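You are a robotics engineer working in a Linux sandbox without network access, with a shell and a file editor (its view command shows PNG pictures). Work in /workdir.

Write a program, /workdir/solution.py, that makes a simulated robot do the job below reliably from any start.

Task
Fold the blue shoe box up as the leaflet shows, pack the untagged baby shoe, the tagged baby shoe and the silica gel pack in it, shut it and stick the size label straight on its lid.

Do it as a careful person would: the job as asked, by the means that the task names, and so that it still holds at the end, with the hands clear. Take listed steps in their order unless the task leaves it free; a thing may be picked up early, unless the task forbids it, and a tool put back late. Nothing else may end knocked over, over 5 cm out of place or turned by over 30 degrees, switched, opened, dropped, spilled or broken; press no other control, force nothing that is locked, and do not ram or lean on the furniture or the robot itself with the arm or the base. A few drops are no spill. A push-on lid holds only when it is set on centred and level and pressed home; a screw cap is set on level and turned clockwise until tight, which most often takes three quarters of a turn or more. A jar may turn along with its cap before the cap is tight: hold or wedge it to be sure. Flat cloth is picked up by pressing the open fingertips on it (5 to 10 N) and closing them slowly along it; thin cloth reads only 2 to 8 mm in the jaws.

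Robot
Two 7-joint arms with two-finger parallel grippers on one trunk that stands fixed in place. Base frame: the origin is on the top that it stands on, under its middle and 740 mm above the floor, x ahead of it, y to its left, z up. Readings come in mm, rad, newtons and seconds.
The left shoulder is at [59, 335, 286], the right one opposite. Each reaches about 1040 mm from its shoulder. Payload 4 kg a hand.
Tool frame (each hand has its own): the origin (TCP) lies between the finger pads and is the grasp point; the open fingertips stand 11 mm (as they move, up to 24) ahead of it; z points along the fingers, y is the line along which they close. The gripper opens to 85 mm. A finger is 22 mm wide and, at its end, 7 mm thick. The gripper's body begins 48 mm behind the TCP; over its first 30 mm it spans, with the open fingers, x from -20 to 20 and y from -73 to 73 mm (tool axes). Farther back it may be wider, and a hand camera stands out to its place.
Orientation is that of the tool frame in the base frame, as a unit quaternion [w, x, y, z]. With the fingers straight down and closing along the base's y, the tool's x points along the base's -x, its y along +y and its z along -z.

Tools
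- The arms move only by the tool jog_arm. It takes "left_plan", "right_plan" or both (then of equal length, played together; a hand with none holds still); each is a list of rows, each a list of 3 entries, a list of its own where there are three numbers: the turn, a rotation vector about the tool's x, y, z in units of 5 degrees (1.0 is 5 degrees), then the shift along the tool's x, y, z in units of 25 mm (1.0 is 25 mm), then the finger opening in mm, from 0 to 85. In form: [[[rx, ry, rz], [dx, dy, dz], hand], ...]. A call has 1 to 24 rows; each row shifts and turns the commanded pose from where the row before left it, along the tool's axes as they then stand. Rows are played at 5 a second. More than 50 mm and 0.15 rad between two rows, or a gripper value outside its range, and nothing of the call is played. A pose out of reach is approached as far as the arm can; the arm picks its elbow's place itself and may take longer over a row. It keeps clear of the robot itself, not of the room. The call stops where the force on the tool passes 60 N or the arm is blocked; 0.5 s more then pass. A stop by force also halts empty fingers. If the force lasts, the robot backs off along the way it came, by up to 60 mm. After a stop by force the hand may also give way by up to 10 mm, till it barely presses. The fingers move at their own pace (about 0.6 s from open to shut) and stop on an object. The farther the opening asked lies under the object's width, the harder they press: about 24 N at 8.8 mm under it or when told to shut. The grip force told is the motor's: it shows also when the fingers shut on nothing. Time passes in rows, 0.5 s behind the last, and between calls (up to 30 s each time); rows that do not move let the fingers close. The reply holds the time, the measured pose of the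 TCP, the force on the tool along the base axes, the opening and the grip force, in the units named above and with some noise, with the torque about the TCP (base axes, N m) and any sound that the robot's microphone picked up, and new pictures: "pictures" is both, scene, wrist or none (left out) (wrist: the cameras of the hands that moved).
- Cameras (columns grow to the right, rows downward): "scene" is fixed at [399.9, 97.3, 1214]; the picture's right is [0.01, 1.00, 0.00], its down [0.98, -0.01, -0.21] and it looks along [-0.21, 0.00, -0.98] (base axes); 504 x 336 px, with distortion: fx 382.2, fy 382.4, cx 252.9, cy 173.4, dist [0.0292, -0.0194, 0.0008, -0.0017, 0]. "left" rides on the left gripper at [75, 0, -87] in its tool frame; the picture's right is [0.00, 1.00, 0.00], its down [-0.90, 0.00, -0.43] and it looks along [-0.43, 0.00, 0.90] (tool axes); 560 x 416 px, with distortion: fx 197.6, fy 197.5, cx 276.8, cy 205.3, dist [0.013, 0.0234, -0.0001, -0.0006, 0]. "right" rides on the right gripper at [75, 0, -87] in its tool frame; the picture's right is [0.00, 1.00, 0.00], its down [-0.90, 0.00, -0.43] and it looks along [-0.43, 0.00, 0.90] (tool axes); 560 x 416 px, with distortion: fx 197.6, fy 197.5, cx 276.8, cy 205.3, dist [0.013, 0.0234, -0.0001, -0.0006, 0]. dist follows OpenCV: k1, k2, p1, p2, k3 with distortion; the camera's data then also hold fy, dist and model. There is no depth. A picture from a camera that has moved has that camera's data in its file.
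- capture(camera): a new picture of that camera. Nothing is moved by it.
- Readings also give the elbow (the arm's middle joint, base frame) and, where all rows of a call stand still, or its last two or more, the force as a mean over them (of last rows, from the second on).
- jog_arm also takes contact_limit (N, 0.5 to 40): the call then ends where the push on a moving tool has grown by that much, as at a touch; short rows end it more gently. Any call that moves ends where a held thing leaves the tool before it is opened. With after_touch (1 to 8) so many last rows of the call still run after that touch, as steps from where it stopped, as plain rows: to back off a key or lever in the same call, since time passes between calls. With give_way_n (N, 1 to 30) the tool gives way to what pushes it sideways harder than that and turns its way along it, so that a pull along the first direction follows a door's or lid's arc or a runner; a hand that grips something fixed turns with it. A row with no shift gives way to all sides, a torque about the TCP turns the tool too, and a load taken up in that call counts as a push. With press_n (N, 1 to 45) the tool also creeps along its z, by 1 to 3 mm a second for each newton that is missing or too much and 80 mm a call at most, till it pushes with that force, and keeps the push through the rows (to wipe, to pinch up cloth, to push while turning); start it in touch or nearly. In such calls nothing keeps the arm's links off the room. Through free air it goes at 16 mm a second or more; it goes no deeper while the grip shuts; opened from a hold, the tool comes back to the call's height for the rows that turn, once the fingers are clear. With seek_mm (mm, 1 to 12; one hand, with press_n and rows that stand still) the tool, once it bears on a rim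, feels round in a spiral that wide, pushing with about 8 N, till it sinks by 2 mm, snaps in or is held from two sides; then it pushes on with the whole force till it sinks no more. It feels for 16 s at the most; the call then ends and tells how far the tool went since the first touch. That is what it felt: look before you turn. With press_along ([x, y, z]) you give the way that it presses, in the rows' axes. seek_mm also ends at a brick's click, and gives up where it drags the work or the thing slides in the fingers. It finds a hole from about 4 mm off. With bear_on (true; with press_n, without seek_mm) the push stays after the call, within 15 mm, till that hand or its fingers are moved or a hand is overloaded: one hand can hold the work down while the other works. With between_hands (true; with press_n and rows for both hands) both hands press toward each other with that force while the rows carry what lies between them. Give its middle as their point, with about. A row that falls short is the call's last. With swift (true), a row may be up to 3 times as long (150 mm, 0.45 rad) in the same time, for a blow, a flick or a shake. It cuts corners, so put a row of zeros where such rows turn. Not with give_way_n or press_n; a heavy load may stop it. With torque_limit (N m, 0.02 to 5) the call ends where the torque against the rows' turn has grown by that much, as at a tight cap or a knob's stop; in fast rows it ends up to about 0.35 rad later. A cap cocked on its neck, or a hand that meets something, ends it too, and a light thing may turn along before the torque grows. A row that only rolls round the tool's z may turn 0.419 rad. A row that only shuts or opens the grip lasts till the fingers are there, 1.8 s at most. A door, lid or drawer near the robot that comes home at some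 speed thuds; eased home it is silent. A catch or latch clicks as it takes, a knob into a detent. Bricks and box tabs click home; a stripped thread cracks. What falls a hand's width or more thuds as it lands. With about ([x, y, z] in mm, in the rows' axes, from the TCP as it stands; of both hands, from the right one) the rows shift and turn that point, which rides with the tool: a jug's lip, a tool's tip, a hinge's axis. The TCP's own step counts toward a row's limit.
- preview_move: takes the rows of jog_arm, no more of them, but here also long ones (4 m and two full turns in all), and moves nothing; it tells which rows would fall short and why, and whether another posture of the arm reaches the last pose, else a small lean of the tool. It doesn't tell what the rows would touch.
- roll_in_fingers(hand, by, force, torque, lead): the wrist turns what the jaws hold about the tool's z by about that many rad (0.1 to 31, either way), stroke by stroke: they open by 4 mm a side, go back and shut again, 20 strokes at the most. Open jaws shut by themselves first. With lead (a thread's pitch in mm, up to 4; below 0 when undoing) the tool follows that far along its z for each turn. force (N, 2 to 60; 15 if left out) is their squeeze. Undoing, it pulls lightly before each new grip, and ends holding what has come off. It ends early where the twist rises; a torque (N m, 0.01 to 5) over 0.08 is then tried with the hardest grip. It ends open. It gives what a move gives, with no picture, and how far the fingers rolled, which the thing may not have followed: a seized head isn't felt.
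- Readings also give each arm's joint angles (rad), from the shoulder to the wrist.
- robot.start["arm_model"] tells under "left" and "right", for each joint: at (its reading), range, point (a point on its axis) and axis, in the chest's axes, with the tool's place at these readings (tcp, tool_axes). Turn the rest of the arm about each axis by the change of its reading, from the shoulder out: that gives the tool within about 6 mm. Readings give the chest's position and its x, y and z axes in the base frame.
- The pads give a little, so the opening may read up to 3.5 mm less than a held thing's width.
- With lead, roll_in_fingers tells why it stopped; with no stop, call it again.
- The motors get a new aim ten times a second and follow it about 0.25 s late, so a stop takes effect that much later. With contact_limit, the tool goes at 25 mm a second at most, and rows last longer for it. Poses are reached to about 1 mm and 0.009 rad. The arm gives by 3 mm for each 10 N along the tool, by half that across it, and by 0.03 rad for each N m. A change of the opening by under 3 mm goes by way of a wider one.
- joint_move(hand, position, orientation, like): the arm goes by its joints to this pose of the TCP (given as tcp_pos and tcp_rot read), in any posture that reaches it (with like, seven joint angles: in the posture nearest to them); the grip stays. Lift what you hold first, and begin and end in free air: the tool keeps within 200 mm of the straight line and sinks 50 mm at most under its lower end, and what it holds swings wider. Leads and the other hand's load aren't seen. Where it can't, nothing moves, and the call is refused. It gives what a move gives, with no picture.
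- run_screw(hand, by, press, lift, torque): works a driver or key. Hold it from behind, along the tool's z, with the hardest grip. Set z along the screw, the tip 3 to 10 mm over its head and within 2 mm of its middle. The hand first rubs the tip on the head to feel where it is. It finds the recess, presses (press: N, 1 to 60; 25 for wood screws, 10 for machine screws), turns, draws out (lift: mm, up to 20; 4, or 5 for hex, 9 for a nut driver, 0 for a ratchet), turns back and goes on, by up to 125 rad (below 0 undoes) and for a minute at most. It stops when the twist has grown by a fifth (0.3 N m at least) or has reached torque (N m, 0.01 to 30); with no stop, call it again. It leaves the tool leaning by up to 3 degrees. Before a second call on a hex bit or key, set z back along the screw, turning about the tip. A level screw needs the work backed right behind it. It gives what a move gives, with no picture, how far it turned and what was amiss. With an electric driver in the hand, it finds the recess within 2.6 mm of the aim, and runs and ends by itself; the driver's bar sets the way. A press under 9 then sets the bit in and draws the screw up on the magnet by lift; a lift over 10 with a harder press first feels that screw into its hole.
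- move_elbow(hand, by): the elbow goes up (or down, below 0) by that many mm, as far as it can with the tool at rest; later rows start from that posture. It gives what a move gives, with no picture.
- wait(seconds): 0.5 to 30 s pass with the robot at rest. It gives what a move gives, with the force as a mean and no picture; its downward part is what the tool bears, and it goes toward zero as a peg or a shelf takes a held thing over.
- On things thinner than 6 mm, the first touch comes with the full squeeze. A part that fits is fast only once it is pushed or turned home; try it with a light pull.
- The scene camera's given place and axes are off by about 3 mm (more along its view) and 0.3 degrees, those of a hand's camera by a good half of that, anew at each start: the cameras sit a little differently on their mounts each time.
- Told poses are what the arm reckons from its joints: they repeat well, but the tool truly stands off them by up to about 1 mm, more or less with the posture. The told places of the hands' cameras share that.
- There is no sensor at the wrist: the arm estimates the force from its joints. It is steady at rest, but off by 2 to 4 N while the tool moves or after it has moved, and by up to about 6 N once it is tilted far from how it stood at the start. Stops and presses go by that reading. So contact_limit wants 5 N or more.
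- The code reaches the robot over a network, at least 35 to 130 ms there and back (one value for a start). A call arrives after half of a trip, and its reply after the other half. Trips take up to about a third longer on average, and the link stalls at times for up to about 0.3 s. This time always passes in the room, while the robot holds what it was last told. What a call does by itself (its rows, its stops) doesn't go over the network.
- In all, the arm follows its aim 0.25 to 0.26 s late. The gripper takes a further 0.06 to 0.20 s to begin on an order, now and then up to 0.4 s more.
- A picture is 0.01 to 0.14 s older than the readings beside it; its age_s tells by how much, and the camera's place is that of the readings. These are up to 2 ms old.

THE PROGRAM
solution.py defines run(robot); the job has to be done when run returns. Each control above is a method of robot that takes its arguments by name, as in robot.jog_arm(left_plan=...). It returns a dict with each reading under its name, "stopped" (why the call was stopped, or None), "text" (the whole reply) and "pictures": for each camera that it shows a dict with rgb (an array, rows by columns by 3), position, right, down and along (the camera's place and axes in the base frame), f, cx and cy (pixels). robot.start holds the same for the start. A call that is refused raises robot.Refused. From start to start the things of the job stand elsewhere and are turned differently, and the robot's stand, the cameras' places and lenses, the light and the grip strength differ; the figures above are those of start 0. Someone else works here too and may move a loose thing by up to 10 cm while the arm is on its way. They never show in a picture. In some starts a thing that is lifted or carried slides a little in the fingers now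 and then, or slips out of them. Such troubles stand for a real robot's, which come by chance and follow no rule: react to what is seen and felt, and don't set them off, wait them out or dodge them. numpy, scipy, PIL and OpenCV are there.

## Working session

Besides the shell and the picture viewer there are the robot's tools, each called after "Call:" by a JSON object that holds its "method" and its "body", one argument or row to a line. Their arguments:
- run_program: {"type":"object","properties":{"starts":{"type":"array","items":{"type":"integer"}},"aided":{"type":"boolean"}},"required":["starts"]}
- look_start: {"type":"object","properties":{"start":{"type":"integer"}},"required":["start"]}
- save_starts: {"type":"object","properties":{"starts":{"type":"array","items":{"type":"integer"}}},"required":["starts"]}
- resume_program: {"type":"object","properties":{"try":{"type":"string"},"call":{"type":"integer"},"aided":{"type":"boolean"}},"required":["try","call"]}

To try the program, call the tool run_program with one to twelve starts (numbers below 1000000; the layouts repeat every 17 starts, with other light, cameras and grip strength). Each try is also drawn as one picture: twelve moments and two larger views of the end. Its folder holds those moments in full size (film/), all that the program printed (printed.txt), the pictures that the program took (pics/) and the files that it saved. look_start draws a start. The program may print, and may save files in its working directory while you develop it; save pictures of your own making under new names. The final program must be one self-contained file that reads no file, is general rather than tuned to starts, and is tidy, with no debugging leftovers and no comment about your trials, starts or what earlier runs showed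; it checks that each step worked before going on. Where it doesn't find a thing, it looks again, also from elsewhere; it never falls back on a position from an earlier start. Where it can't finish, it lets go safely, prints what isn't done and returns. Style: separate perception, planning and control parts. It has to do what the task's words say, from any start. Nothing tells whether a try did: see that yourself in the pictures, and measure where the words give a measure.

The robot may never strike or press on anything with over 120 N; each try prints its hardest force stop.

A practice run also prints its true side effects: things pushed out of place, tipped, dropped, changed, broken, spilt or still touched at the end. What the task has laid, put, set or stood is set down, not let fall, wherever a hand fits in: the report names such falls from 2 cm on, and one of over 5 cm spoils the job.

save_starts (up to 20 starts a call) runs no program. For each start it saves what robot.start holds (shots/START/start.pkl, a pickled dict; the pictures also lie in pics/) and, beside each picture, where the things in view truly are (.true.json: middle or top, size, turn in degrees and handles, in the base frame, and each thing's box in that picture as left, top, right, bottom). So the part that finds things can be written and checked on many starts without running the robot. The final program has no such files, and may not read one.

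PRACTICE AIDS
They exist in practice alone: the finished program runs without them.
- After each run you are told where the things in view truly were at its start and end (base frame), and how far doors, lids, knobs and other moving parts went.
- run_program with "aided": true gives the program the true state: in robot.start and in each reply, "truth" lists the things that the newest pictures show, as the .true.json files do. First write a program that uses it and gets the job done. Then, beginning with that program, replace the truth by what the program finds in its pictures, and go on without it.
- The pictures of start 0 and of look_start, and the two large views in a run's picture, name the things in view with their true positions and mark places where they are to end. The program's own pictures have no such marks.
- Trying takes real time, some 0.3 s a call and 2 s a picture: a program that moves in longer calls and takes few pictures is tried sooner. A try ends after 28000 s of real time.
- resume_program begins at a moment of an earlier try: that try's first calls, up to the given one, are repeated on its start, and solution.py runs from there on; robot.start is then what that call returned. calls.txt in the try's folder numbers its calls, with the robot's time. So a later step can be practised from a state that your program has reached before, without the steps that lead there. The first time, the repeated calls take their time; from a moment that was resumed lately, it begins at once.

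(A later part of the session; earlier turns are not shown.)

```bash
cd /workdir; cat p/d1*; cat p/d2*
```

```text
# ======================================================================================
# Control
# ======================================================================================

class Arms:
    """Plays waypoints on the robot and keeps track of what each hand was last told."""

    def __init__(self, robot):
        self.robot = robot
        self.reading = robot.start
        self.clicks = 0
        self.told = {hand: self.measured(hand, min(85., self.width(hand))) for hand in HANDS}

    def measured(self, hand, width=None):
        w, x, y, z = self.reading[hand + '_tcp_rot']
        return Way(vec(*self.reading[hand + '_tcp_pos']), Rotation.from_quat([x, y, z, w]).as_matrix(),
                   self.told[hand].width if width is None else width)

    def width(self, hand):
        return self.reading[hand + '_width']

    def force(self, hand):
        return vec(*self.reading[hand + '_ft_force'])

    def lag(self, hand):
        """How far the hand is pushed off the place it was told."""
        return self.measured(hand).p - self.told[hand].p

    def roll(self, hand):
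        """The last joint's angle, in the sense of arm_posture."""
        return math.degrees(self.reading[hand + '_joint angles'][6]) * (-1 if hand == 'left' else 1)

    def wait(self, seconds):
        self._note(self.robot.wait(seconds=seconds))

    def picture(self, camera):
        return self.robot.capture(camera=camera)['pictures'][camera]

    def move(self, frame, plans, touch=None, carrying=False):
        """Move the hands through waypoints given in a frame. Tells whether a touch ended the move."""
        return self.play({hand: in_rows(self.told[hand], [frame.way(way) for way in ways])
                          for hand, ways in plans.items()}, touch, carrying)

    def play(self, paths, touch=None, carrying=False):
        """Play waypoints that lie one row apart; the shorter path waits at its end."""
        for attempt in range(8):
            length = max(map(len, paths.values()))
            paths = {hand: path + path[-1:] * (length - len(path)) for hand, path in paths.items()}
            for first in range(0, length, 24):
                self._jog({hand: path[first:first + 24] for hand, path in paths.items()}, touch)
                stopped, text = self.reading['stopped'], self.reading['text']
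                if stopped or 'out of reach' in text:
                    break
            else:
                return False
            self._after_stop(paths)
            let_go = re.search(r'stopped in row (\d+).*held thing left', text)
            if let_go and carrying:
                raise Slipped('the thing slipped out of the fingers')
            if let_go:
                told = first + int(let_go.group(1)) - 1
                row = min(told, 1 + min(range(told, max(first, told - 3) - 1, -1), key=lambda row: sum(
                    round(self.told[hand].apart(path[row])) for hand, path in paths.items())))
            elif 'out of reach' in text:
                row = min(first + 24, length) - 1
                for hand, path in paths.items():
                    if norm(self.told[hand].p - path[row].p) > 20:
                        raise OutOfReach(hand)
                if attempt and row == length - 1:
                    return False
            elif touch is None:
                raise Blocked('a hand was blocked')
            else:
                return True
            paths = {hand: straight(self.told[hand], path[row]) + path[row + 1:] for hand, path in paths.items()}
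        raise Trouble('a move was stopped again and again')

    def elbow(self, hand):
        return vec(*self.reading[hand + '_elbow'])

    def heading(self, hand, way):
        """The first joint's angle (rad) with which the arm reaches this waypoint elbow up."""
        x, y, _ = way.p - WRIST_TO_TCP * way.R[:, 2] - SHOULDER[hand]
        return math.atan2(y, x) * (-1 if hand == 'left' else 1)

    def wound_up(self, hand):
        return abs(self.reading[hand + '_joint angles'][0] - self.heading(hand, self.told[hand])) > 1.7

    def unwind(self, hand, goal):
        """Rise, and go to a pose in free air by the joints, so that the arm stands elbow up again."""
        self._jog({hand: straight(self.told[hand], self.told[hand].shifted((0, 0, max(1, goal.p[2] - self.told[hand].p[2]))))})
        x, y, z, w = Rotation.from_matrix(goal.R).as_quat()
        with suppress(self.robot.Refused):
            self._note(self.robot.joint_move(hand=hand, position=goal.p.tolist(), orientation=[w, x, y, z],
                                             like=[self.heading(hand, goal), 0.3, 0, 1.6, 0, 1.3, 0]))
        self.told[hand] = self.measured(hand)

    def can_follow(self, hand, path):
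        """Ask the robot whether the hand would get through these waypoints."""
        rows = self._rows(hand, path[::-math.ceil(len(path) / 24)][::-1])
        try:
            text = self.robot.preview_move(**{hand + '_plan': rows})['text']
        except self.robot.Refused:
            return False
        return all(float(miss) < 4 for miss in re.findall(r'short by ([\d.]+) mm', text)) and 'would meet' not in text

    def _rows(self, hand, path):
        return [[(Rotation.from_matrix(last.R.T @ way.R).as_rotvec(degrees=True) / 5).tolist(),
                 (last.R.T @ (way.p - last.p) / 25).tolist(), float(way.width)] for last, way in zip([self.told[hand], *path], path)]

    def _note(self, reading):
        self.reading = reading
        self.clicks += reading['text'].count('click')

    def _jog(self, paths, touch=None):
        call = {} if touch is None else {'contact_limit': touch}
        for hand, path in paths.items():
            call[hand + '_plan'], self.told[hand] = self._rows(hand, path), path[-1]
        self._note(self.robot.jog_arm(**call))

    def _after_stop(self, moved):
        """A stop leaves both hands told to stay where they are; a hand that held on is told again."""
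        stopped = self.reading['stopped']
        idle = {hand: self.told[hand] for hand in HANDS if hand not in moved}
        for hand in HANDS if stopped else moved:
            self.told[hand] = self.measured(hand)
        for hand, way in idle.items():
            if norm(way.p - self.told[hand].p) > 2.5:
                self._jog({hand: straight(self.told[hand], way.paced(8))[:24]})
                if self.reading['stopped']:
                    self.told = {each: self.measured(each) for each in HANDS}



SURE = 0.85                                 # the score from which a close view is believed
CREASE_PLAY = {name: 5 if 'ear' in name[0] else 3 for name in PANELS if name != 'floor'}


class Cell:
    """The robot at its table: what it knows of the things there, how it finds them and how it gets about."""

    def __init__(self, robot):
        self.arms = Arms(robot)
        self.eyes = Eyes(self.arms)
        self.box, self.folds = None, {}
        self.things = {}                    # the frames of those that are still on the table
        self.packed = {}                    # the frames, in the box's frame, of those that lie in it
        self.loads = {}                     # spheres (tool frame) round what a hand carries
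        self.table = None

    def room(self, but=None):
        return room_amid({**self.things, but: None}, self.table)

    def around(self, but=None):
        """Everything that stands on the table."""
        return self.room(but) + STAND + (box_solids(self.box, self.folds) if self.box else Solids())

    def arm(self, hand, way=None):
        """The solids of an arm as it stands, or as it will at a waypoint."""
        return arm_solids(hand, way) if way else arm_solids(hand, self.arms.told[hand], self.arms.elbow(hand))

    def routes_to(self, hand, goal, other_arm):
        return routes(hand, self.arms.told[hand], self.arms.roll(hand), goal, self.around() + TABLE_TOP, other_arm,
                      self.loads.get(hand))

    def open_route(self, hand, goal, onward=()):
        """The first of the better routes that the robot can follow, with the waypoints after it, or None."""
        choices = self.routes_to(hand, goal, self.arm(other(hand)))
        least, path = next(choices)
        for cost, path in itertools.chain([(least, path)], itertools.islice(choices, 5)):
            if cost < least + 50 and self.arms.can_follow(hand, path + list(onward)):
                return path
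        return None

    def travel(self, goals):
        """Take the hands through free air to these waypoints.

        An arm that is wound up is first set right. If one falls short, the other one goes first; failing that,
        both begin afresh.
        """
        for hand in goals:
            if self.arms.wound_up(hand) and hand not in self.loads:
                self.begin_afresh(hand)
        try:
            return self._travel(goals)
        except OutOfReach as trouble:
            order = sorted(goals, key=lambda hand: hand == trouble.hand)
        try:
            for hand in order:
                self._travel({hand: goals[hand]})
        except OutOfReach:
            for hand in order[::-1]:
                self.begin_afresh(hand)
            self._travel(goals)

    def begin_afresh(self, hand):
        parked = lookout(hand, PARKED)._replace(width=self.arms.told[hand].width)
        with suppress(OutOfReach):
            self._travel({hand: parked})
        self.arms.unwind(hand, parked)

    def _travel(self, goals):
        """The hands go together where they cannot meet, else in the better order."""
        def cost(order):
            one, two = order
            return (next(self.routes_to(one, goals[one], self.arm(two)))[0]
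                    + 2 * short(75, gap_between({one: [goals[one]], two: [self.arms.told[two]]}))
                    + next(self.routes_to(two, goals[two], self.arm(one, goals[one])))[0])

        order = list(goals)
        if len(goals) == 2:
            paths = {hand: next(self.routes_to(hand, goal, Solids()))[1] for hand, goal in goals.items()}
            ends = [gap_between({hand: [ways[hand]] for hand in HANDS}) - 2 for ways in (self.arms.told, goals)]
            if gap_between(paths) > min(60, *ends):
                self.arms.play(paths, carrying=bool(self.loads))
                return
            order = min(itertools.permutations(goals), key=cost)
        for hand in order:
            path = next(self.routes_to(hand, goals[hand], self.arm(other(hand))))[1]
            if not self.arms.can_follow(hand, path):
                path = self.open_route(hand, goals[hand]) or path
            self.arms.play({hand: path}, carrying=hand in self.loads)

    def travel_alone(self, hand, goal):
        """Take one hand there, and the other one out of its way."""
        self.travel({hand: goal, other(hand): lookout(other(hand), PARKED)})

    def view_from(self, place):
        self.travel({hand: lookout(hand, place) for hand in HANDS})
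        return self.eyes.views((*HANDS, 'scene'))

    def close_view(self, point, distance=130):
        hand, way = viewpoint(point, distance, self.around(), self.arms.told, {hand: self.arms.roll(hand) for hand in HANDS})
        self.travel_alone(hand, way)
        return self.eyes.view(hand)

    def view_box(self):
        """Bring both hands to where they see the box from its two ends."""
        goals = {}
        for side in (1, -1):
            hand = hand_on(self.box, side)
            goals.update([viewpoint(self.box.place((160 * side, -30, 0)), 230, self.around(), {hand: self.arms.told[hand]},
                                    {hand: self.arms.roll(hand)})])
        self.travel(goals)

    def shapes(self, but=None):
        """Convex pieces that cover the things found so far."""
        frames = {**self.things, **{name: self.box.frame(slot) for name, slot in self.packed.items()}}
        pieces = [piece for name, frame in frames.items() if name != but for piece in thing_shape(name, frame)]
        for hand, (middles, radii) in self.loads.items():
            way = self.arms.measured(hand)
            pieces += [capsule(middle, middle, radius + 8) for middle, radius in zip(middles @ way.R.T + way.p, radii)]
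        return pieces

    def survey(self, first_pictures):
        """Find the blank, the things and the table, and calibrate the hands' cameras on the blank."""
        views = [self.eyes.view(camera, picture) for camera, picture in first_pictures.items()]
        for count, place in enumerate(LOOKOUTS):
            views += self.view_from(place)
            self.eyes.balance(views)
            blank = find_blank(views) if count else None
            if blank:
                break
        else:
            raise Trouble('the flat box was not found')
        self.box = blank.frame
        blank = box_model({}).placed(self.box)[0][1]
        self.table = TableMap(views, blank)
        self.view_box()
        views += self.eyes.views(HANDS)
        self.eyes.balance(views)
        self.box = fit(views, box_model({}), self.box, calibrate=(*HANDS, 'scene')).frame
        for name in (UNTAGGED, TAGGED, GEL, LABEL):
            self.search(name, views)
        self.table = TableMap(views, blank + self.shapes())

    def candidates(self, name, views, hints=()):
        """Frames where the thing may be, with their scores, the likeliest first."""
        views = [view.without(self.shapes(but=name)) for view in views]
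        found = find_thing(name, views, hints)
        for view in reversed(views[-8:]) if len(views) > 1 else ():
            if all(score < 0.6 for _, score in found):
                found = sorted(found + find_thing(name, [view]), key=lambda entry: -entry[1])
        return [(each.frame, score) for each, score in found
                if score > (0.2 if self.table.inside(each.frame.origin) > -40 else SURE)]

    def recognise(self, name, view, hint):
        """Note the thing's frame if the view surely shows it near the hint."""
        for frame, score in self.candidates(name, [view], [hint]):
            if score > SURE and norm(frame.origin - hint.origin) < 130:
                turned = name == GEL and abs(wrap(frame.yaw - hint.yaw)) > 90
                self.things[name] = frame.frame(Frame(0, 0, 180 * turned))
                return True
        return False

    def expect_unmoved(self, name, hand):
        """A last look, from just before the thing."""
        found = fit([self.eyes.view(hand)], thing_model(name), self.things[name], slack=8)
        if found.quality < 0.45 or norm(found.frame.origin - self.things[name].origin) > 10:
            raise Trouble(f'the {name} is no longer where it was')

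    def search(self, name, views=()):
        """Look closely where the thing was last seen or where the views suggest it, then from elsewhere."""
        views, hints = list(views), [self.things[name]] if name in self.things else []
        for place in (*LOOKOUTS, None):
            hints += [frame for frame, _ in (self.candidates(name, views)[:2] if views else ())]
            for _ in range(3):
                if hints:
                    hint = hints.pop(0)
                    close = self.close_view(hint.origin + (0, 0, LABEL_HEIGHT if name == LABEL else 25))
                    if self.recognise(name, close, hint):
                        return
                    hints[:0] = [frame for frame, score in self.candidates(name, [close])[:1]
                                 if score > 0.5 and norm(frame.origin - hint.origin) > 25]
            if place is not None:
                views, hints = views[-6:] + self.view_from(place), []
        raise Trouble(f'the {name} was not found')

    def look_at_box(self, doubts=None, cameras=HANDS, slack=8):
        """Measure the box's frame, thought to be off by `slack` at most, and its creases.

        `doubts` lists the angles that some creases may have. Returns the angles of all creases.
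        """
        doubts = doubts or {}
        views = [view.without(self.shapes()) for view in self.eyes.views(cameras)]
        for _ in range(2):
            for crease, angles in doubts.items():
                self.folds[crease] = likeliest_fold(views, self.box, self.folds, crease, angles)
            model = box_model(self.folds, CREASE_PLAY)
            found = locate(views, model, [self.box], slack) if slack > 8 else fit(views, model, self.box, slack=slack)
            if found.quality < 0.55:
                missing = {*HANDS, 'scene'} - {view.camera for view in views}
                views += [view.without(self.shapes()) for view in self.eyes.views(missing)]
                seeds = [self.box.frame(Frame(*shift)) for shift in itertools.product((-70, 0, 70), (-70, 0, 70), (-15, 0, 15))]
                found = max(fit(views, model, self.box, slack=slack), locate(views, model, seeds, 24),
                            key=lambda each: each.quality * each.support)
            if found.quality < 0.4:
                raise Trouble('the box was lost from sight')
            moved, self.box = self.box.distance(found.frame), found.frame
            if moved < 15 or not doubts:
                break
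        self.folds.update({crease: found.details[crease] for crease in doubts})
        return found.details

    def look_at_front_ear(self, hand, side, doubts=None):
        self.look_at_box(doubts)
        angle = self.folds['front ear', side] = front_ear_fold(self.eyes.latest[hand], self.box, side)
        return angle

    def look_at_label(self, hand, frame, hold):
        """How the label has shifted in the fingers, which hold it over this frame."""
        way = self.arms.measured(hand)
        model = held_label_model(frame.local(way.p + way.R[:, 2] * fingertip(0)), 90 - hold.tilt, LABEL_GRIP)
        views = self.eyes.views((other(hand), 'scene'))
        starts = [Model(model.parts, {**model.details, 'yaw': (yaw, 10), 'y': (y, 6)}) for yaw in (0, -14, 14) for y in (0, 7)]
        found = max((fit(views, start, frame, slack=0.01) for start in starts), key=lambda each: each.quality)
        if found.quality < 0.35:
            raise Slipped('the label is not in the fingers')
        return Frame(*(found.details[name] for name in ('x', 'y', 'yaw')))

    def let_go(self, hands=HANDS):
        """Set down what is carried, open the fingers, at first only a little, and take the hands back along them."""
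        for hand in hands:
            if self.loads.pop(hand, None) and self.arms.width(hand) > max(4, self.arms.told[hand].width + 2):
                way = self.arms.measured(hand)
                with suppress(Trouble):
                    self.arms.move(BASE, {hand: [way.shifted((0, 0, 30 - way.p[2]), step=12)]}, touch=10)
            way = self.arms.measured(hand, min(85., self.arms.width(hand) + 18))
            if way.p[2] < 280:
                wide = way.drawn_back(15).opened(min(85., way.width + 35))
                back = wide.drawn_back(50, step=15)
                with suppress(Trouble):
                    self.arms.move(BASE, {hand: [way.opened(way.width), wide, back, back.shifted((0, 0, 60), step=20)]}, touch=20)
```

```bash
cd /workdir; cat p/c1*; cat p/c4*; cat mtest.py
```

```text
# ======================================================================================
# Planning: free space and routes
# ======================================================================================

class Solids:
    """Things to keep clear of."""

    def __init__(self, blocks=(), rods=(), clutter=None):
        self.blocks = list(blocks)          # (middle, axes, half sizes)
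        self.rods = list(rods)              # (one end, other end, radius)
        self.clutter = clutter              # a TableMap, or None

    def __add__(self, more):
        return Solids(self.blocks + more.blocks, self.rods + more.rods, self.clutter or more.clutter)

    def distance(self, points):
        nearest = np.full(len(points), 1e3) if self.clutter is None else self.clutter.to_clutter(points)
        for middle, axes, half in self.blocks:
            beyond = np.abs((points - middle) @ axes) - half
            nearest = np.minimum(nearest, norm(np.maximum(beyond, 0)) + np.minimum(beyond.max(1), 0))
        for one, two, radius in self.rods:
            share = np.clip((points - one) @ (two - one) / max(1., (two - one) @ (two - one)), 0, 1)
            nearest = np.minimum(nearest, norm(points - one - share[:, None] * (two - one)) - radius)
        return nearest

    def clearance(self, middles, radii=0.):
        return (self.distance(middles) - radii).min()


STAND = Solids([(vec(-19, 0, 99), np.eye(3), vec(81, 25, 9))], STAND_RODS)
TABLE_TOP = Solids([(vec(0, 0, -500), np.eye(3), vec(3000, 3000, 500))])


def thing_solids(name, frame):
    return Solids([(frame.place(middle), spin(frame.yaw), vec(*size) / 2) for middle, size in thing_blocks(name)])


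def box_solids(frame, folds):
    blocks = []
    for name, (R, shift) in panel_poses(folds).items():
        low, high = np.min(PANELS[name][3], 0), np.max(PANELS[name][3], 0)
        blocks.append((frame.place(R @ vec(*(low + high) / 2, CARD / 2) + shift), spin(frame.yaw) @ R,
                       vec(*(high - low), CARD) / 2))
    return Solids(blocks)


def arm_solids(hand, way, elbow=None):
    return Solids(rods=[(middle, middle, radius) for middle, radius in zip(*whole_arm(hand, way, elbow))])


def box_cloud(states):
    """Points on the box's outlines, for each of these sets of crease angles."""
    points = [outline + (np.roll(outline, -1, 0) - outline) * share for folds in states
              for outline in panel_outlines(folds).values() for share in np.arange(8) / 8]
    return thinned(np.vstack(points))[0]


def thinned(points, radii=None):
    """Keep one point in each small cell."""
    radii = np.zeros(len(points)) if radii is None else radii
    _, keep = np.unique(np.round(np.column_stack([points / 12, radii / 6])), axis=0, return_index=True)
    return points[keep], radii[keep]


def tilt_and_yaw(R):
    """An orientation as a turn about a level axis after a turn about the vertical."""
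    axis = np.cross([0, 0, 1], -R[:, 2])
    tilt = axis / max(norm(axis), 1e-9) * math.atan2(norm(axis), -R[2, 2])
    camera = Rotation.from_rotvec(-tilt).apply(R[:, 0])
    return tilt, math.degrees(math.atan2(camera[1], camera[0]))


def swing_round(hand, start, goal, bulge, long_way):
    """Rows that take the wrist round the shoulder from one waypoint to another, turning the hand."""
    (tilt0, yaw0), (tilt1, yaw1) = tilt_and_yaw(start.R), tilt_and_yaw(goal.R)
    turn = wrap(yaw1 - yaw0)
    turn -= math.copysign(360, turn) * long_way
    wrists = [way.p - WRIST_TO_TCP * way.R[:, 2] - SHOULDER[hand] for way in (start, goal)]
    radius = [norm(wrist[:2]) for wrist in wrists]
    heading = [math.degrees(math.atan2(wrist[1], wrist[0])) for wrist in wrists]

    def at(share):
        R = Rotation.from_rotvec(tilt0 + (tilt1 - tilt0) * share).as_matrix() @ down(yaw0 + turn * share)
        out = np.interp(share, [0, 1], radius) + bulge * sin(180 * share)
        p = SHOULDER[hand] + spin(np.interp(share, [0, 1], heading))[:, 0] * out + WRIST_TO_TCP * R[:, 2]
        return Way(vec(p[0], p[1], start.p[2] + (goal.p[2] - start.p[2]) * share), R, goal.width)

    probe = [at(share) for share in np.linspace(0, 1, 17)]
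    effort = np.cumsum([0] + [max(norm(b.p - a.p) / 42, Rotation.from_matrix(a.R.T @ b.R).magnitude() / 0.135, 1e-6)
                              for a, b in zip(probe, probe[1:])])
    shares = np.interp(np.linspace(0, effort[-1], math.ceil(effort[-1]) + 1), effort, np.linspace(0, 1, 17))
    return in_rows(start, [at(share).paced(49) for share in shares[1:]])


def routes(hand, start, roll, goal, solids, other_arm, load=None):
    """Cost and rows of some ways from start to goal, the shortest that is in reach and clear of the solids first.

    `load` holds the middles (tool frame) and radii of spheres round a carried thing, which is kept low.
    """
    def clearances(ways):
        middles, radii = arm_cloud(hand, ways)
        if load is not None:
            middles = np.vstack([middles] + [load[0] @ way.R.T + way.p for way in ways])
            radii = np.concatenate([radii] + [load[1]] * len(ways))
        return vec(solids.clearance(middles, radii), other_arm.clearance(middles, radii))

    def reach(ways):
        p, R = stacked(ways)
        rolls = np.unwrap(np.append(roll, arm_posture(hand, p, R)[2]), period=360)
        return vec(reach_margin(hand, p, R).min(), elbow_lean(hand, p, R).min()), np.abs(rolls[1:]).max()

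    room = np.min([(30, 75), clearances([start]) - 3, clearances([goal]) - 3], 0)
    wanted, unchecked, checked = np.minimum((0, 70), reach([start, goal])[0]), [], []
    for height, bulge in itertools.product((0, 160, 230, 300, 360, 440), (0, 110, 220, -90)):
        if 0 < height <= min(start.p[2], goal.p[2]):
            continue
        one, two = (way.shifted((0, 0, max(0, height - way.p[2]))) for way in (start, goal))
        for long_way in (False, True):
            path = in_rows(start, [one] * int(height > start.p[2])) + swing_round(hand, one, two, bulge, long_way)
            path += in_rows(two, [goal] * int(height > goal.p[2]))
            margins, most_roll = reach(path)
            cost = len(path) + np.maximum(0, wanted - margins) @ (2, 0.1) + 2 * max(0, most_roll - 170)
            unchecked.append((cost + (0 if load is None else max(0, height - 160) / 4), path))
            if most_roll < 170:
                break
    for cost, path in sorted(unchecked, key=by_cost):
        while checked and checked[0][0] <= cost:
            yield checked.pop(0)
        checked = sorted(checked + [(cost + np.maximum(0, room - clearances(path)) @ (3, 1.2), path)], key=by_cost)
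    yield from checked


def gap_between(paths):
    """How near the two arms come while the hands follow their paths together."""
    gaps = []
    for row in range(max(map(len, paths.values()))):
        (one, one_radii), (two, two_radii) = (whole_arm(hand, path[min(row, len(path) - 1)]) for hand, path in paths.items())
        gaps.append((norm(one[:, None] - two) - one_radii[:, None] - two_radii).min())
    return min(gaps)

# ======================================================================================
# Planning: looking, packing and labelling
# ======================================================================================

# x, y, z and camera azimuth of the left hand; the right hand's places are their mirror images
LOOKOUTS = ((300, 330, 420, 0), (330, 560, 330, 40), (520, 330, 350, 130), (120, 650, 330, -60), (420, 170, 330, 100))
PARKED = (400, 600, 330, 40)


def lookout(hand, place):
    x, y, z, camera = place
    return on_hand(hand, tcp_at((x, y, z), down(camera), 85))


def on_hand(hand, way):
    """The left hand's waypoint, mirrored for the right hand."""
    return way if hand == 'left' else way._replace(p=way.p * (1, -1, 1), R=way.R * np.outer((1, -1, 1), (1, -1, 1)))


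def viewpoint(point, distance, solids, now, rolls):
    """One of the hands in `now`, and a waypoint from which its camera sees the point at this distance."""
    choices = []
    for hand, camera, (azimuth, tilt) in itertools.product(
            now, range(0, 360, 45), [(0, 0), *itertools.product(range(0, 360, 45), (15, 30))]):
        way = tips_at(point, lean(azimuth, tilt) @ down(camera), 85).drawn_back(distance)
        effort = norm(way.p - now[hand].p) / 42 + abs(arm_posture(hand, way.p, way.R)[2] - rolls[hand]) / 8
        choices.append((tilt + effort + awkwardness(hand, [way], solids, 30), hand, way))
    return min(choices, key=by_cost)[1:]


class Grasp(NamedTuple):
    """How a hand takes a thing (its own frame) and where it puts it down (the box's frame)."""
    cost: float
    hand: str
    open: Way
    shut: Way
    loose: Way
    slot: Frame

    def above(self):
        return self.open.drawn_back(110)

    def near(self):
        return self.open.drawn_back(50)

    def over_slot(self, height, **pace):
        """The shut hand in the box's frame, with the thing this high over the table."""
        return self.slot.way(self.shut.shifted((0, 0, height), **pace))

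    def at_thing(self, frame):
        return [frame.way(way) for way in (self.above(), self.near(), self.open, self.shut)]

    def at_slot(self, frame):
        return [frame.way(way) for way in (self.over_slot(105), *self.leave(4))]

    def leave(self, level):
        loose = self.slot.way(self.loose.shifted((0, 0, level)))
        return [loose._replace(rows=3), loose.drawn_back(45, step=15), loose.drawn_back(45).shifted((0, 0, 80))]


def grasp_choices(name, toes, row):
    """Effort, waypoints (open, shut, loose) and slot of each grasp, for shoes whose toes point to side `toes`.

    A shoe is pinched by that side of its collar which will face the middle of the box, and lies in
    the front or the back row (-1, +1). The gel pack lies ahead of the toes.
    """
    for tilt in (0, 15, -15, 30, -30):
        if name == GEL:
            for camera, turn in itertools.product(range(0, 360, 90), (0, 180)):
                R, width = lean(camera, tilt) @ down(camera), 40 if camera % 180 else 30
                slot = Frame(toes * (69 if width == 40 else 72), -2, turn - camera)
                if tilt * cos(turn) * toes <= 0:
                    yield (abs(tilt) + 8 * (width == 30),
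                           [tips_at((0, 0, 9 + 6 * sin(abs(tilt))), R, width + play) for play in (22, -6, 8)], slot)
        else:
            for camera in (FRONT, BACK):
                z = 36 if tilt else 32
                point, R = (16 * toes * row, -29.5 - (52 - z) * sin(tilt) / cos(tilt), z), lean(BACK, tilt) @ down(camera)
                yield abs(tilt), [tips_at(point, R, width) for width in (22, 0, 18)], Frame(-21 * toes, 27.2 * row, -90 * toes)


def choose_grasp(name, frame, toes, row, box, around):
    """The handiest grasp of a thing that stands at `frame` amid the solids `around`."""
    walls, choices = box_solids(box, OPEN_BOX) + STAND, []
    for hand, (effort, ways, slot) in itertools.product(HANDS, grasp_choices(name, toes, row)):
        grasp = Grasp(effort, hand, *ways, slot)
        choices.append(grasp._replace(cost=effort + awkwardness(hand, grasp.at_thing(frame), around)
                                      + awkwardness(hand, grasp.at_slot(box), walls, 0)))
    return min(choices, key=by_cost)


def choose_packing(things, box, around):
    """The side that the toes point to, and each thing's row."""
    def cost(choice):
        return sum(choose_grasp(name, things[name], choice[0], row, box, around(name)).cost for name, row in choice[1].items())

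    return min(((toes, {UNTAGGED: row, TAGGED: -row, GEL: 0}) for toes in (1, -1) for row in (1, -1)), key=cost)


def choose_spot(name, frame, busy, around):
    """The handiest grasp that sets a thing down on a free spot of the table, far from the busy points."""
    def cost(spot):
        return (norm(spot - frame.origin) / 30 + 2 * short(110, around.clutter.inside(spot))
                + short(170, around.clearance(spot[None] + (0, 0, 30))) + short(230, norm(busy - spot).min()))

    spots = sorted(((cost(spot), spot) for spot in (vec(x, y, 0) for x in range(0, 850, 40) for y in range(-760, 761, 40))), key=by_cost)
    choices = []
    for hand in HANDS:
        grasps = [Grasp(effort, hand, *ways, frame) for row in (1, -1) for effort, ways, _ in grasp_choices(name, 1, row)]
        grasps = [grasp._replace(cost=grasp.cost + awkwardness(hand, grasp.at_thing(frame), around)) for grasp in grasps]
        for grasp, (effort, spot), turn in itertools.product(sorted(grasps, key=by_cost)[:2], spots[:80], (0, 60, -60)):
            grasp = grasp._replace(slot=Frame(*spot[:2], wrap(frame.yaw + turn)))
            choices.append(grasp._replace(cost=grasp.cost + effort + abs(turn) / 20 + awkwardness(hand, grasp.at_slot(BASE), around)))
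    return min(choices, key=by_cost)


NUDGE = 40                                  # the feeder may be pushed this far and still counts as in its place


class Nudge(NamedTuple):
    """Open fingers push the feeder low down on the side at this azimuth. Waypoints are in the label's frame."""
    hand: str
    azimuth: int
    camera: int
    tilt: int

    def beside(self, gap, z, **pace):
        point = vec(0, FEEDER_BEHIND, z) + spin(self.azimuth)[:, 0] * (FEEDER_SIZE[0] / 2 + 11 + gap)
        return tips_at(point, lean(self.azimuth, self.tilt) @ down(self.azimuth + self.camera), 70, **pace)

    def above(self):
        return self.beside(14, 160)

    def lower(self):
        return self.beside(14, 24, step=15)

    def push(self):
        return [self.beside(-NUDGE, 24, step=5), self.beside(14 - NUDGE, 24, step=8), self.beside(14 - NUDGE, 160)]

    def shift(self):
        return Frame(*(5 - NUDGE) * spin(self.azimuth)[:2, 0], 0)


def choose_nudge(frame, azimuth, around):
    """Cost and hand of the handiest push on this side of the feeder."""
    nudges = [Nudge(hand, azimuth, camera, tilt) for hand in HANDS for camera in (0, 180) for tilt in (5, 15, 30)]
    return min(((nudge.tilt / 3 + awkwardness(nudge.hand, [frame.way(way) for way in (nudge.lower(), *nudge.push())], around), nudge)
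                for nudge in nudges), key=by_cost)


def choose_clearing(box, things, table):
    """How to make room for the folding: the pivot for turning the blank, if need be, an option for each thing, and the busy points."""
    blank, pivot, path = box_cloud([{}]), None, [box]
    options = {name: [Option(0, frame), Option(55, None)] for name, frame in things.items()}
    options[LABEL].pop()
    around = room_amid({**things, LABEL: None}, table) + STAND + box_solids(box, {})
    for azimuth in (0, 90, 180):
        cost, nudge = choose_nudge(things[LABEL], azimuth, around)
        frame = things[LABEL].frame(nudge.shift())
        if around.clearance(frame.place([(x, FEEDER_BEHIND + y, 20) for x in (-60, 0, 60) for y in (-60, 0, 60)])) > 20:
            options[LABEL].append(Option(65 + cost, frame, nudge))
    if faces_away(box):
        pivot = choose_pivot(box, table, things)
        path += turning_path(box, pivot)
        for name in (UNTAGGED, TAGGED, GEL):
            if min(thing_solids(name, things[name]).clearance(frame.place(blank)) for frame in path[1:]) < 15:
                options[name] = [Option(0, None)]
    stretch, more, chosen = choose_place([first_stretch(side) for side in (1, -1)], path[-1], {}, table, options)
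    path += more
    return pivot, chosen, np.vstack([frame.place(blank) for frame in path[::3] + path[-1:]] + [path[-1].place(stretch.hands[0])])


def load_spheres(name, shut):
    """Spheres round a thing that is held by the waypoint `shut`, in the tool's frame."""
    middles, radius = (vec((0, 0, 12)), 24) if name == GEL else (vec(*((0, y, 30) for y in (-40, 0, 40))), 31)
    return (middles - shut.p) @ shut.R, np.full(len(middles), radius)


def carry(hand, start, roll, goal, gates, solids, other_arm, load):
    """Rows that carry a thing low to the goal, by way of one of the gates (points on the table) if need be."""
    choices = [next(routes(hand, start, roll, goal, solids, other_arm, load))]
    for point in gates:
        gate = goal._replace(p=point + (0, 0, goal.p[2]))
        cost, path = next(routes(hand, start, roll, gate, solids, other_arm, load))
        choices.append((cost + 6 + short(10, reach_margin(hand, gate.p, gate.R)), path + straight(gate, goal.paced(35))))
    return min(choices, key=by_cost)[1]


def choose_backstop(box, folds, side, room):
    """Waypoints (box's frame) that take one hand round the box and set its shut fingers behind the back wall.

    The hand on this side has hold of the lid meanwhile.
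    """
    hand, walls = hand_on(box, -side), box_solids(box, folds)
    closer = arm_solids(other(hand), box.way(on_side(side, lid_script().work['take'][-1])))

    def cost(ways, clear):
        placed = [box.way(on_side(side, way)) for way in ways]
        arm, rolls = arm_cloud(hand, placed), np.unwrap(arm_posture(hand, *stacked(placed))[2], period=360)
        return (short(40, arm_margin(hand, *stacked(placed))) + short(np.abs(rolls).max(), 150)
                + short(np.abs(np.diff(rolls)).max(), 18) + short(45, (room + STAND).clearance(*arm))
                + 4 * short(clear, walls.clearance(*arm)) + 1.5 * short(55, closer.clearance(*arm)))

    stops, choices, start = [], [], on_side(-1, wing_script().work['leave'][-1])
    for camera, azimuth, tilt in itertools.product(range(0, 360, 20), (135, 150, 165, 180), (35, 45, 55)):
        R = lean(azimuth, tilt) @ down(camera)
        stop = tips_at((-20, 73.5 + 11 * abs(R[1, 0]) + 7 * abs(R[1, 1]), 56), R, 0, step=10)
        ways = [stop.shifted((0, 20, 0)).drawn_back(50), stop.shifted((0, 15, 0)), stop]
        stops.append((cost(ways, 0), ways))
    for (effort, ways), u, v, z in itertools.product(sorted(stops, key=by_cost)[:16], (-170, -220), (20, 90), (160, 210, 260)):
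        detour = in_rows(start, [start._replace(p=vec(u, -60, z), width=0), ways[0]._replace(p=vec(u, v, z)), ways[0]])
        choices.append((effort + cost(detour, 20) + len(detour) / 4, detour + ways[1:]))
    return [on_side(side, way) for way in min(choices, key=by_cost)[1]]


LID_TOP = 76
LABEL_GRIP = 13                             # the label is held this far inside its free edge
LABEL_OVERHANG = 23                         # this much of it stands out over the feeder
FREE_LENGTH = LABEL_SIZE[1] - LABEL_GRIP


class LabelHold(NamedTuple):
    """A hand that pinches the label's free edge, leaning away from it. Waypoints are in the label's frame."""
    hand: str
    camera: int
    tilt: int

    def lower_finger(self, out, z, width=0, **pace):
        """The lower fingertip this far outside the label's free edge."""
        R = lean(FRONT, self.tilt) @ down(self.camera)
        return tips_at((0, -LABEL_SIZE[1] / 2 - out, z), R, width, -1 if R[2, 1] > 0 else 1, **pace)

    def above(self):
        return self.lower_finger(45, 135, 32)

    def take(self):
        """The lower finger comes up under the free edge and bends it up until it lies on the pad."""
        slope = 90 - self.tilt

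        def under(angle, width, rows=2):
            return self.lower_finger(LABEL_OVERHANG * (cos(angle) - 1) - LABEL_GRIP * cos(slope),
                                     LABEL_HEIGHT + LABEL_OVERHANG * sin(angle) - LABEL_GRIP * sin(slope), width, rows=rows)

        low = under(-14, 32)
        return [low.shifted((0, -32, 0)), low.paced(8), under(0, 32), under(slope / 3, 26), under(slope * 2 / 3, 18),
                under(slope - 5, 10), under(slope - 5, 0, rows=4)]

    def peeled(self, z):
        return self.lower_finger(-LABEL_GRIP - 4 - min(12, (z - 92) * 0.6), z, step=4)

    def over_lid(self, height=82):
        return self.lower_finger(-LABEL_GRIP - 12, LID_TOP + height)

    def lay(self):
        """The label is swung down about its far edge."""
        return [self.lower_finger(FREE_LENGTH * cos(angle) - LABEL_SIZE[1], LID_TOP + FREE_LENGTH * sin(angle), step=4)
                for angle in (*range(100 - self.tilt, 12, -10), 9)]

    def leave(self):
        return [self.lay()[-1].opened(6), *(self.lower_finger(out, LID_TOP + 9, 6, step=2) for out in (-3, 8, 20)),
                self.lower_finger(60, LID_TOP + 60, 8, step=15)]

    def load(self):
        """Spheres round the held label, in the tool's frame."""
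        middles = vec(*itertools.product((-34, 0, 34), (0,), fingertip(0) + vec(5, 35, 65)))
        return middles, np.full(len(middles), 24)


def choose_label_hold(label, box, around, taken=None):
    """How the label is taken off the feeder (unless it has been), how it is held over the lid, and its place there."""
    choices = []
    for hand, camera in [taken[:2]] if taken else itertools.product(HANDS, (0, 180)):
        def best(holds, ways):
            return min(((effort + awkwardness(hand, [frame.way(way) for way in ways(hold)], around), hold, frame)
                        for effort, hold, frame in holds), key=by_cost)

        taking = best([(45 - tilt, LabelHold(hand, camera, tilt), label) for tilt in (45, 35, 25)],
                      lambda hold: (hold.above(), *hold.take(), hold.peeled(150)))
        laying = best([((55 - tilt) / 2 + turn / 12, LabelHold(hand, camera, tilt), box.frame(Frame(20, 0, turn)))
                       for tilt in (55, 45, 35) for turn in (0, 180)],
                      lambda hold: (hold.over_lid(), *hold.lay(), hold.leave()[-1]))
        choices.append((taking[0] + laying[0], taking[1], laying[1], box.inverse().frame(laying[2])))
    return min(choices, key=by_cost)[1:]


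class Dabbing(NamedTuple):
    """The other hand's shut fingers pin the label's far half down and then press it on all over."""
    R: np.ndarray

    def over(self, x, y, height, **pace):
        return tips_at((x, y, LID_TOP + tip_corner(self.R) + height), self.R, 0, **pace)

    def above(self):
        return self.over(0, 45, 20).drawn_back(150)

    def pin(self):
        return [self.over(0, 25, 17), self.over(0, 25, -4, step=6)]

    def dabs(self):
        spots = [(x, y) for row, y in enumerate((36, 12, -12, -36)) for x in (39, 13, -13, -39)[::(-1) ** row]]
        return [self.over(0, 25, 8, step=6), *(way for spot in spots for way in (
            self.over(*spot, 8), self.over(*spot, -4, step=6), self.over(*spot, -4), self.over(*spot, 8, step=6))), self.above()]


def choose_dabbing(hold, frame, around):
    hand = other(hold.hand)
    solids = sum((arm_solids(hold.hand, frame.way(way)) for way in (hold.over_lid(), *hold.lay()[::2])), around)
    choices = []
    for camera, (azimuth, tilt) in itertools.product(range(0, 360, 30), [(0, 0), *itertools.product(range(0, 360, 30), (12, 25))]):
        dabbing = Dabbing(lean(azimuth, tilt) @ down(camera))
        ways = [frame.way(way) for way in (dabbing.above(), dabbing.over(0, 25, 40))]
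        cost = 3 * short(45, solids.clearance(*arm_cloud(hand, ways))) + short(25, arm_margin(
            hand, *stacked(ways + [frame.way(dabbing.over(x, y, 0)) for x in (-39, 39) for y in (-36, 36)])))
        choices.append((cost + tilt / 3 + abs(wrap(camera - BACK)) / 20, dabbing))
    return min(choices, key=by_cost)[1]
# offline crash test of the whole job with a kinematic mock and stubbed perception
import sys,os,time,pickle,numpy as np; sys.path.insert(0,'/workdir'); os.chdir('/tmp')
import solution as S, ptest, mock
for n in map(int,sys.argv[1:]):
    r=mock.Mock(n); B,th,TM=ptest.layout(n); real=S.Cell.__dict__['survey']
    def survey(c,p):
        c.view_from(S.LOOKOUTS[0]); c.view_from(S.LOOKOUTS[1]); c.box=S.Frame(*B); c.table=TM; c.view_box()
        for k,f in th.items(): c.close_view(f.origin+(0,0,25)); c.things[k]=S.Frame(*f)
    S.Cell.survey=survey
    def look(c,doubts={},cameras=0,**k):
        c.folds.setdefault('lid',0); return {k:(0 if S.who() in('look',) and 0 else 90) if k in doubts and max(doubts[k])>92 or k in doubts and k[0] in('outer',) else 0 for k in S.CREASE_PLAY}
    S.Cell.look_at_box=look; S.Cell.recognise=lambda *a:True; S.Cell.look_at_front_ear=lambda *a:60; S.Cell.expect_unmoved=lambda *a:0; S.expect_fold=S.expect_held=lambda *a:0; S.Crew.expect_card=lambda *a,**k:0
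    S.Arms.lag=lambda s,h:-3*S.vec(1,1,1); S.Eyes.view=lambda *a:None; S.Cell.look_at_label=lambda *a:S.BASE; S.fit=lambda v,m,f,**k:S.Fit(f,{},1,100); S.Arms.force=lambda s,h:S.vec(0,0,-4.*(S.who()=='force' or 1)*(s.told[h].width==0))
    oj=r.jog_arm
    def jog(**k): x=oj(**k); x['text']='click'; return x
    r.jog_arm=jog; t=time.time(); S.D.n=0
    S.run(r); print(n,'robot %.0fs calls %d cpu %.0fs'%(r.r['time_s'],r.calls,time.time()-t))
    sys.stdout.flush()
    for h in ():
        p=np.array([a for a,b,c in r.trace[h]]); R=np.array([b for a,b,c in r.trace[h]]); print('  ',h,'reach %.0f roll %.0f'%(S.reach_margin(h,p,R).min(),abs(S.arm_posture(h,p,R)[2]).max()))
    os.system('grep -E "PLAN|TROUBLE|Error|==" /tmp/log.txt' if len(sys.argv)==2 else 'grep -E "TIGHT|TROUBLE|Error" /tmp/log.txt')
```

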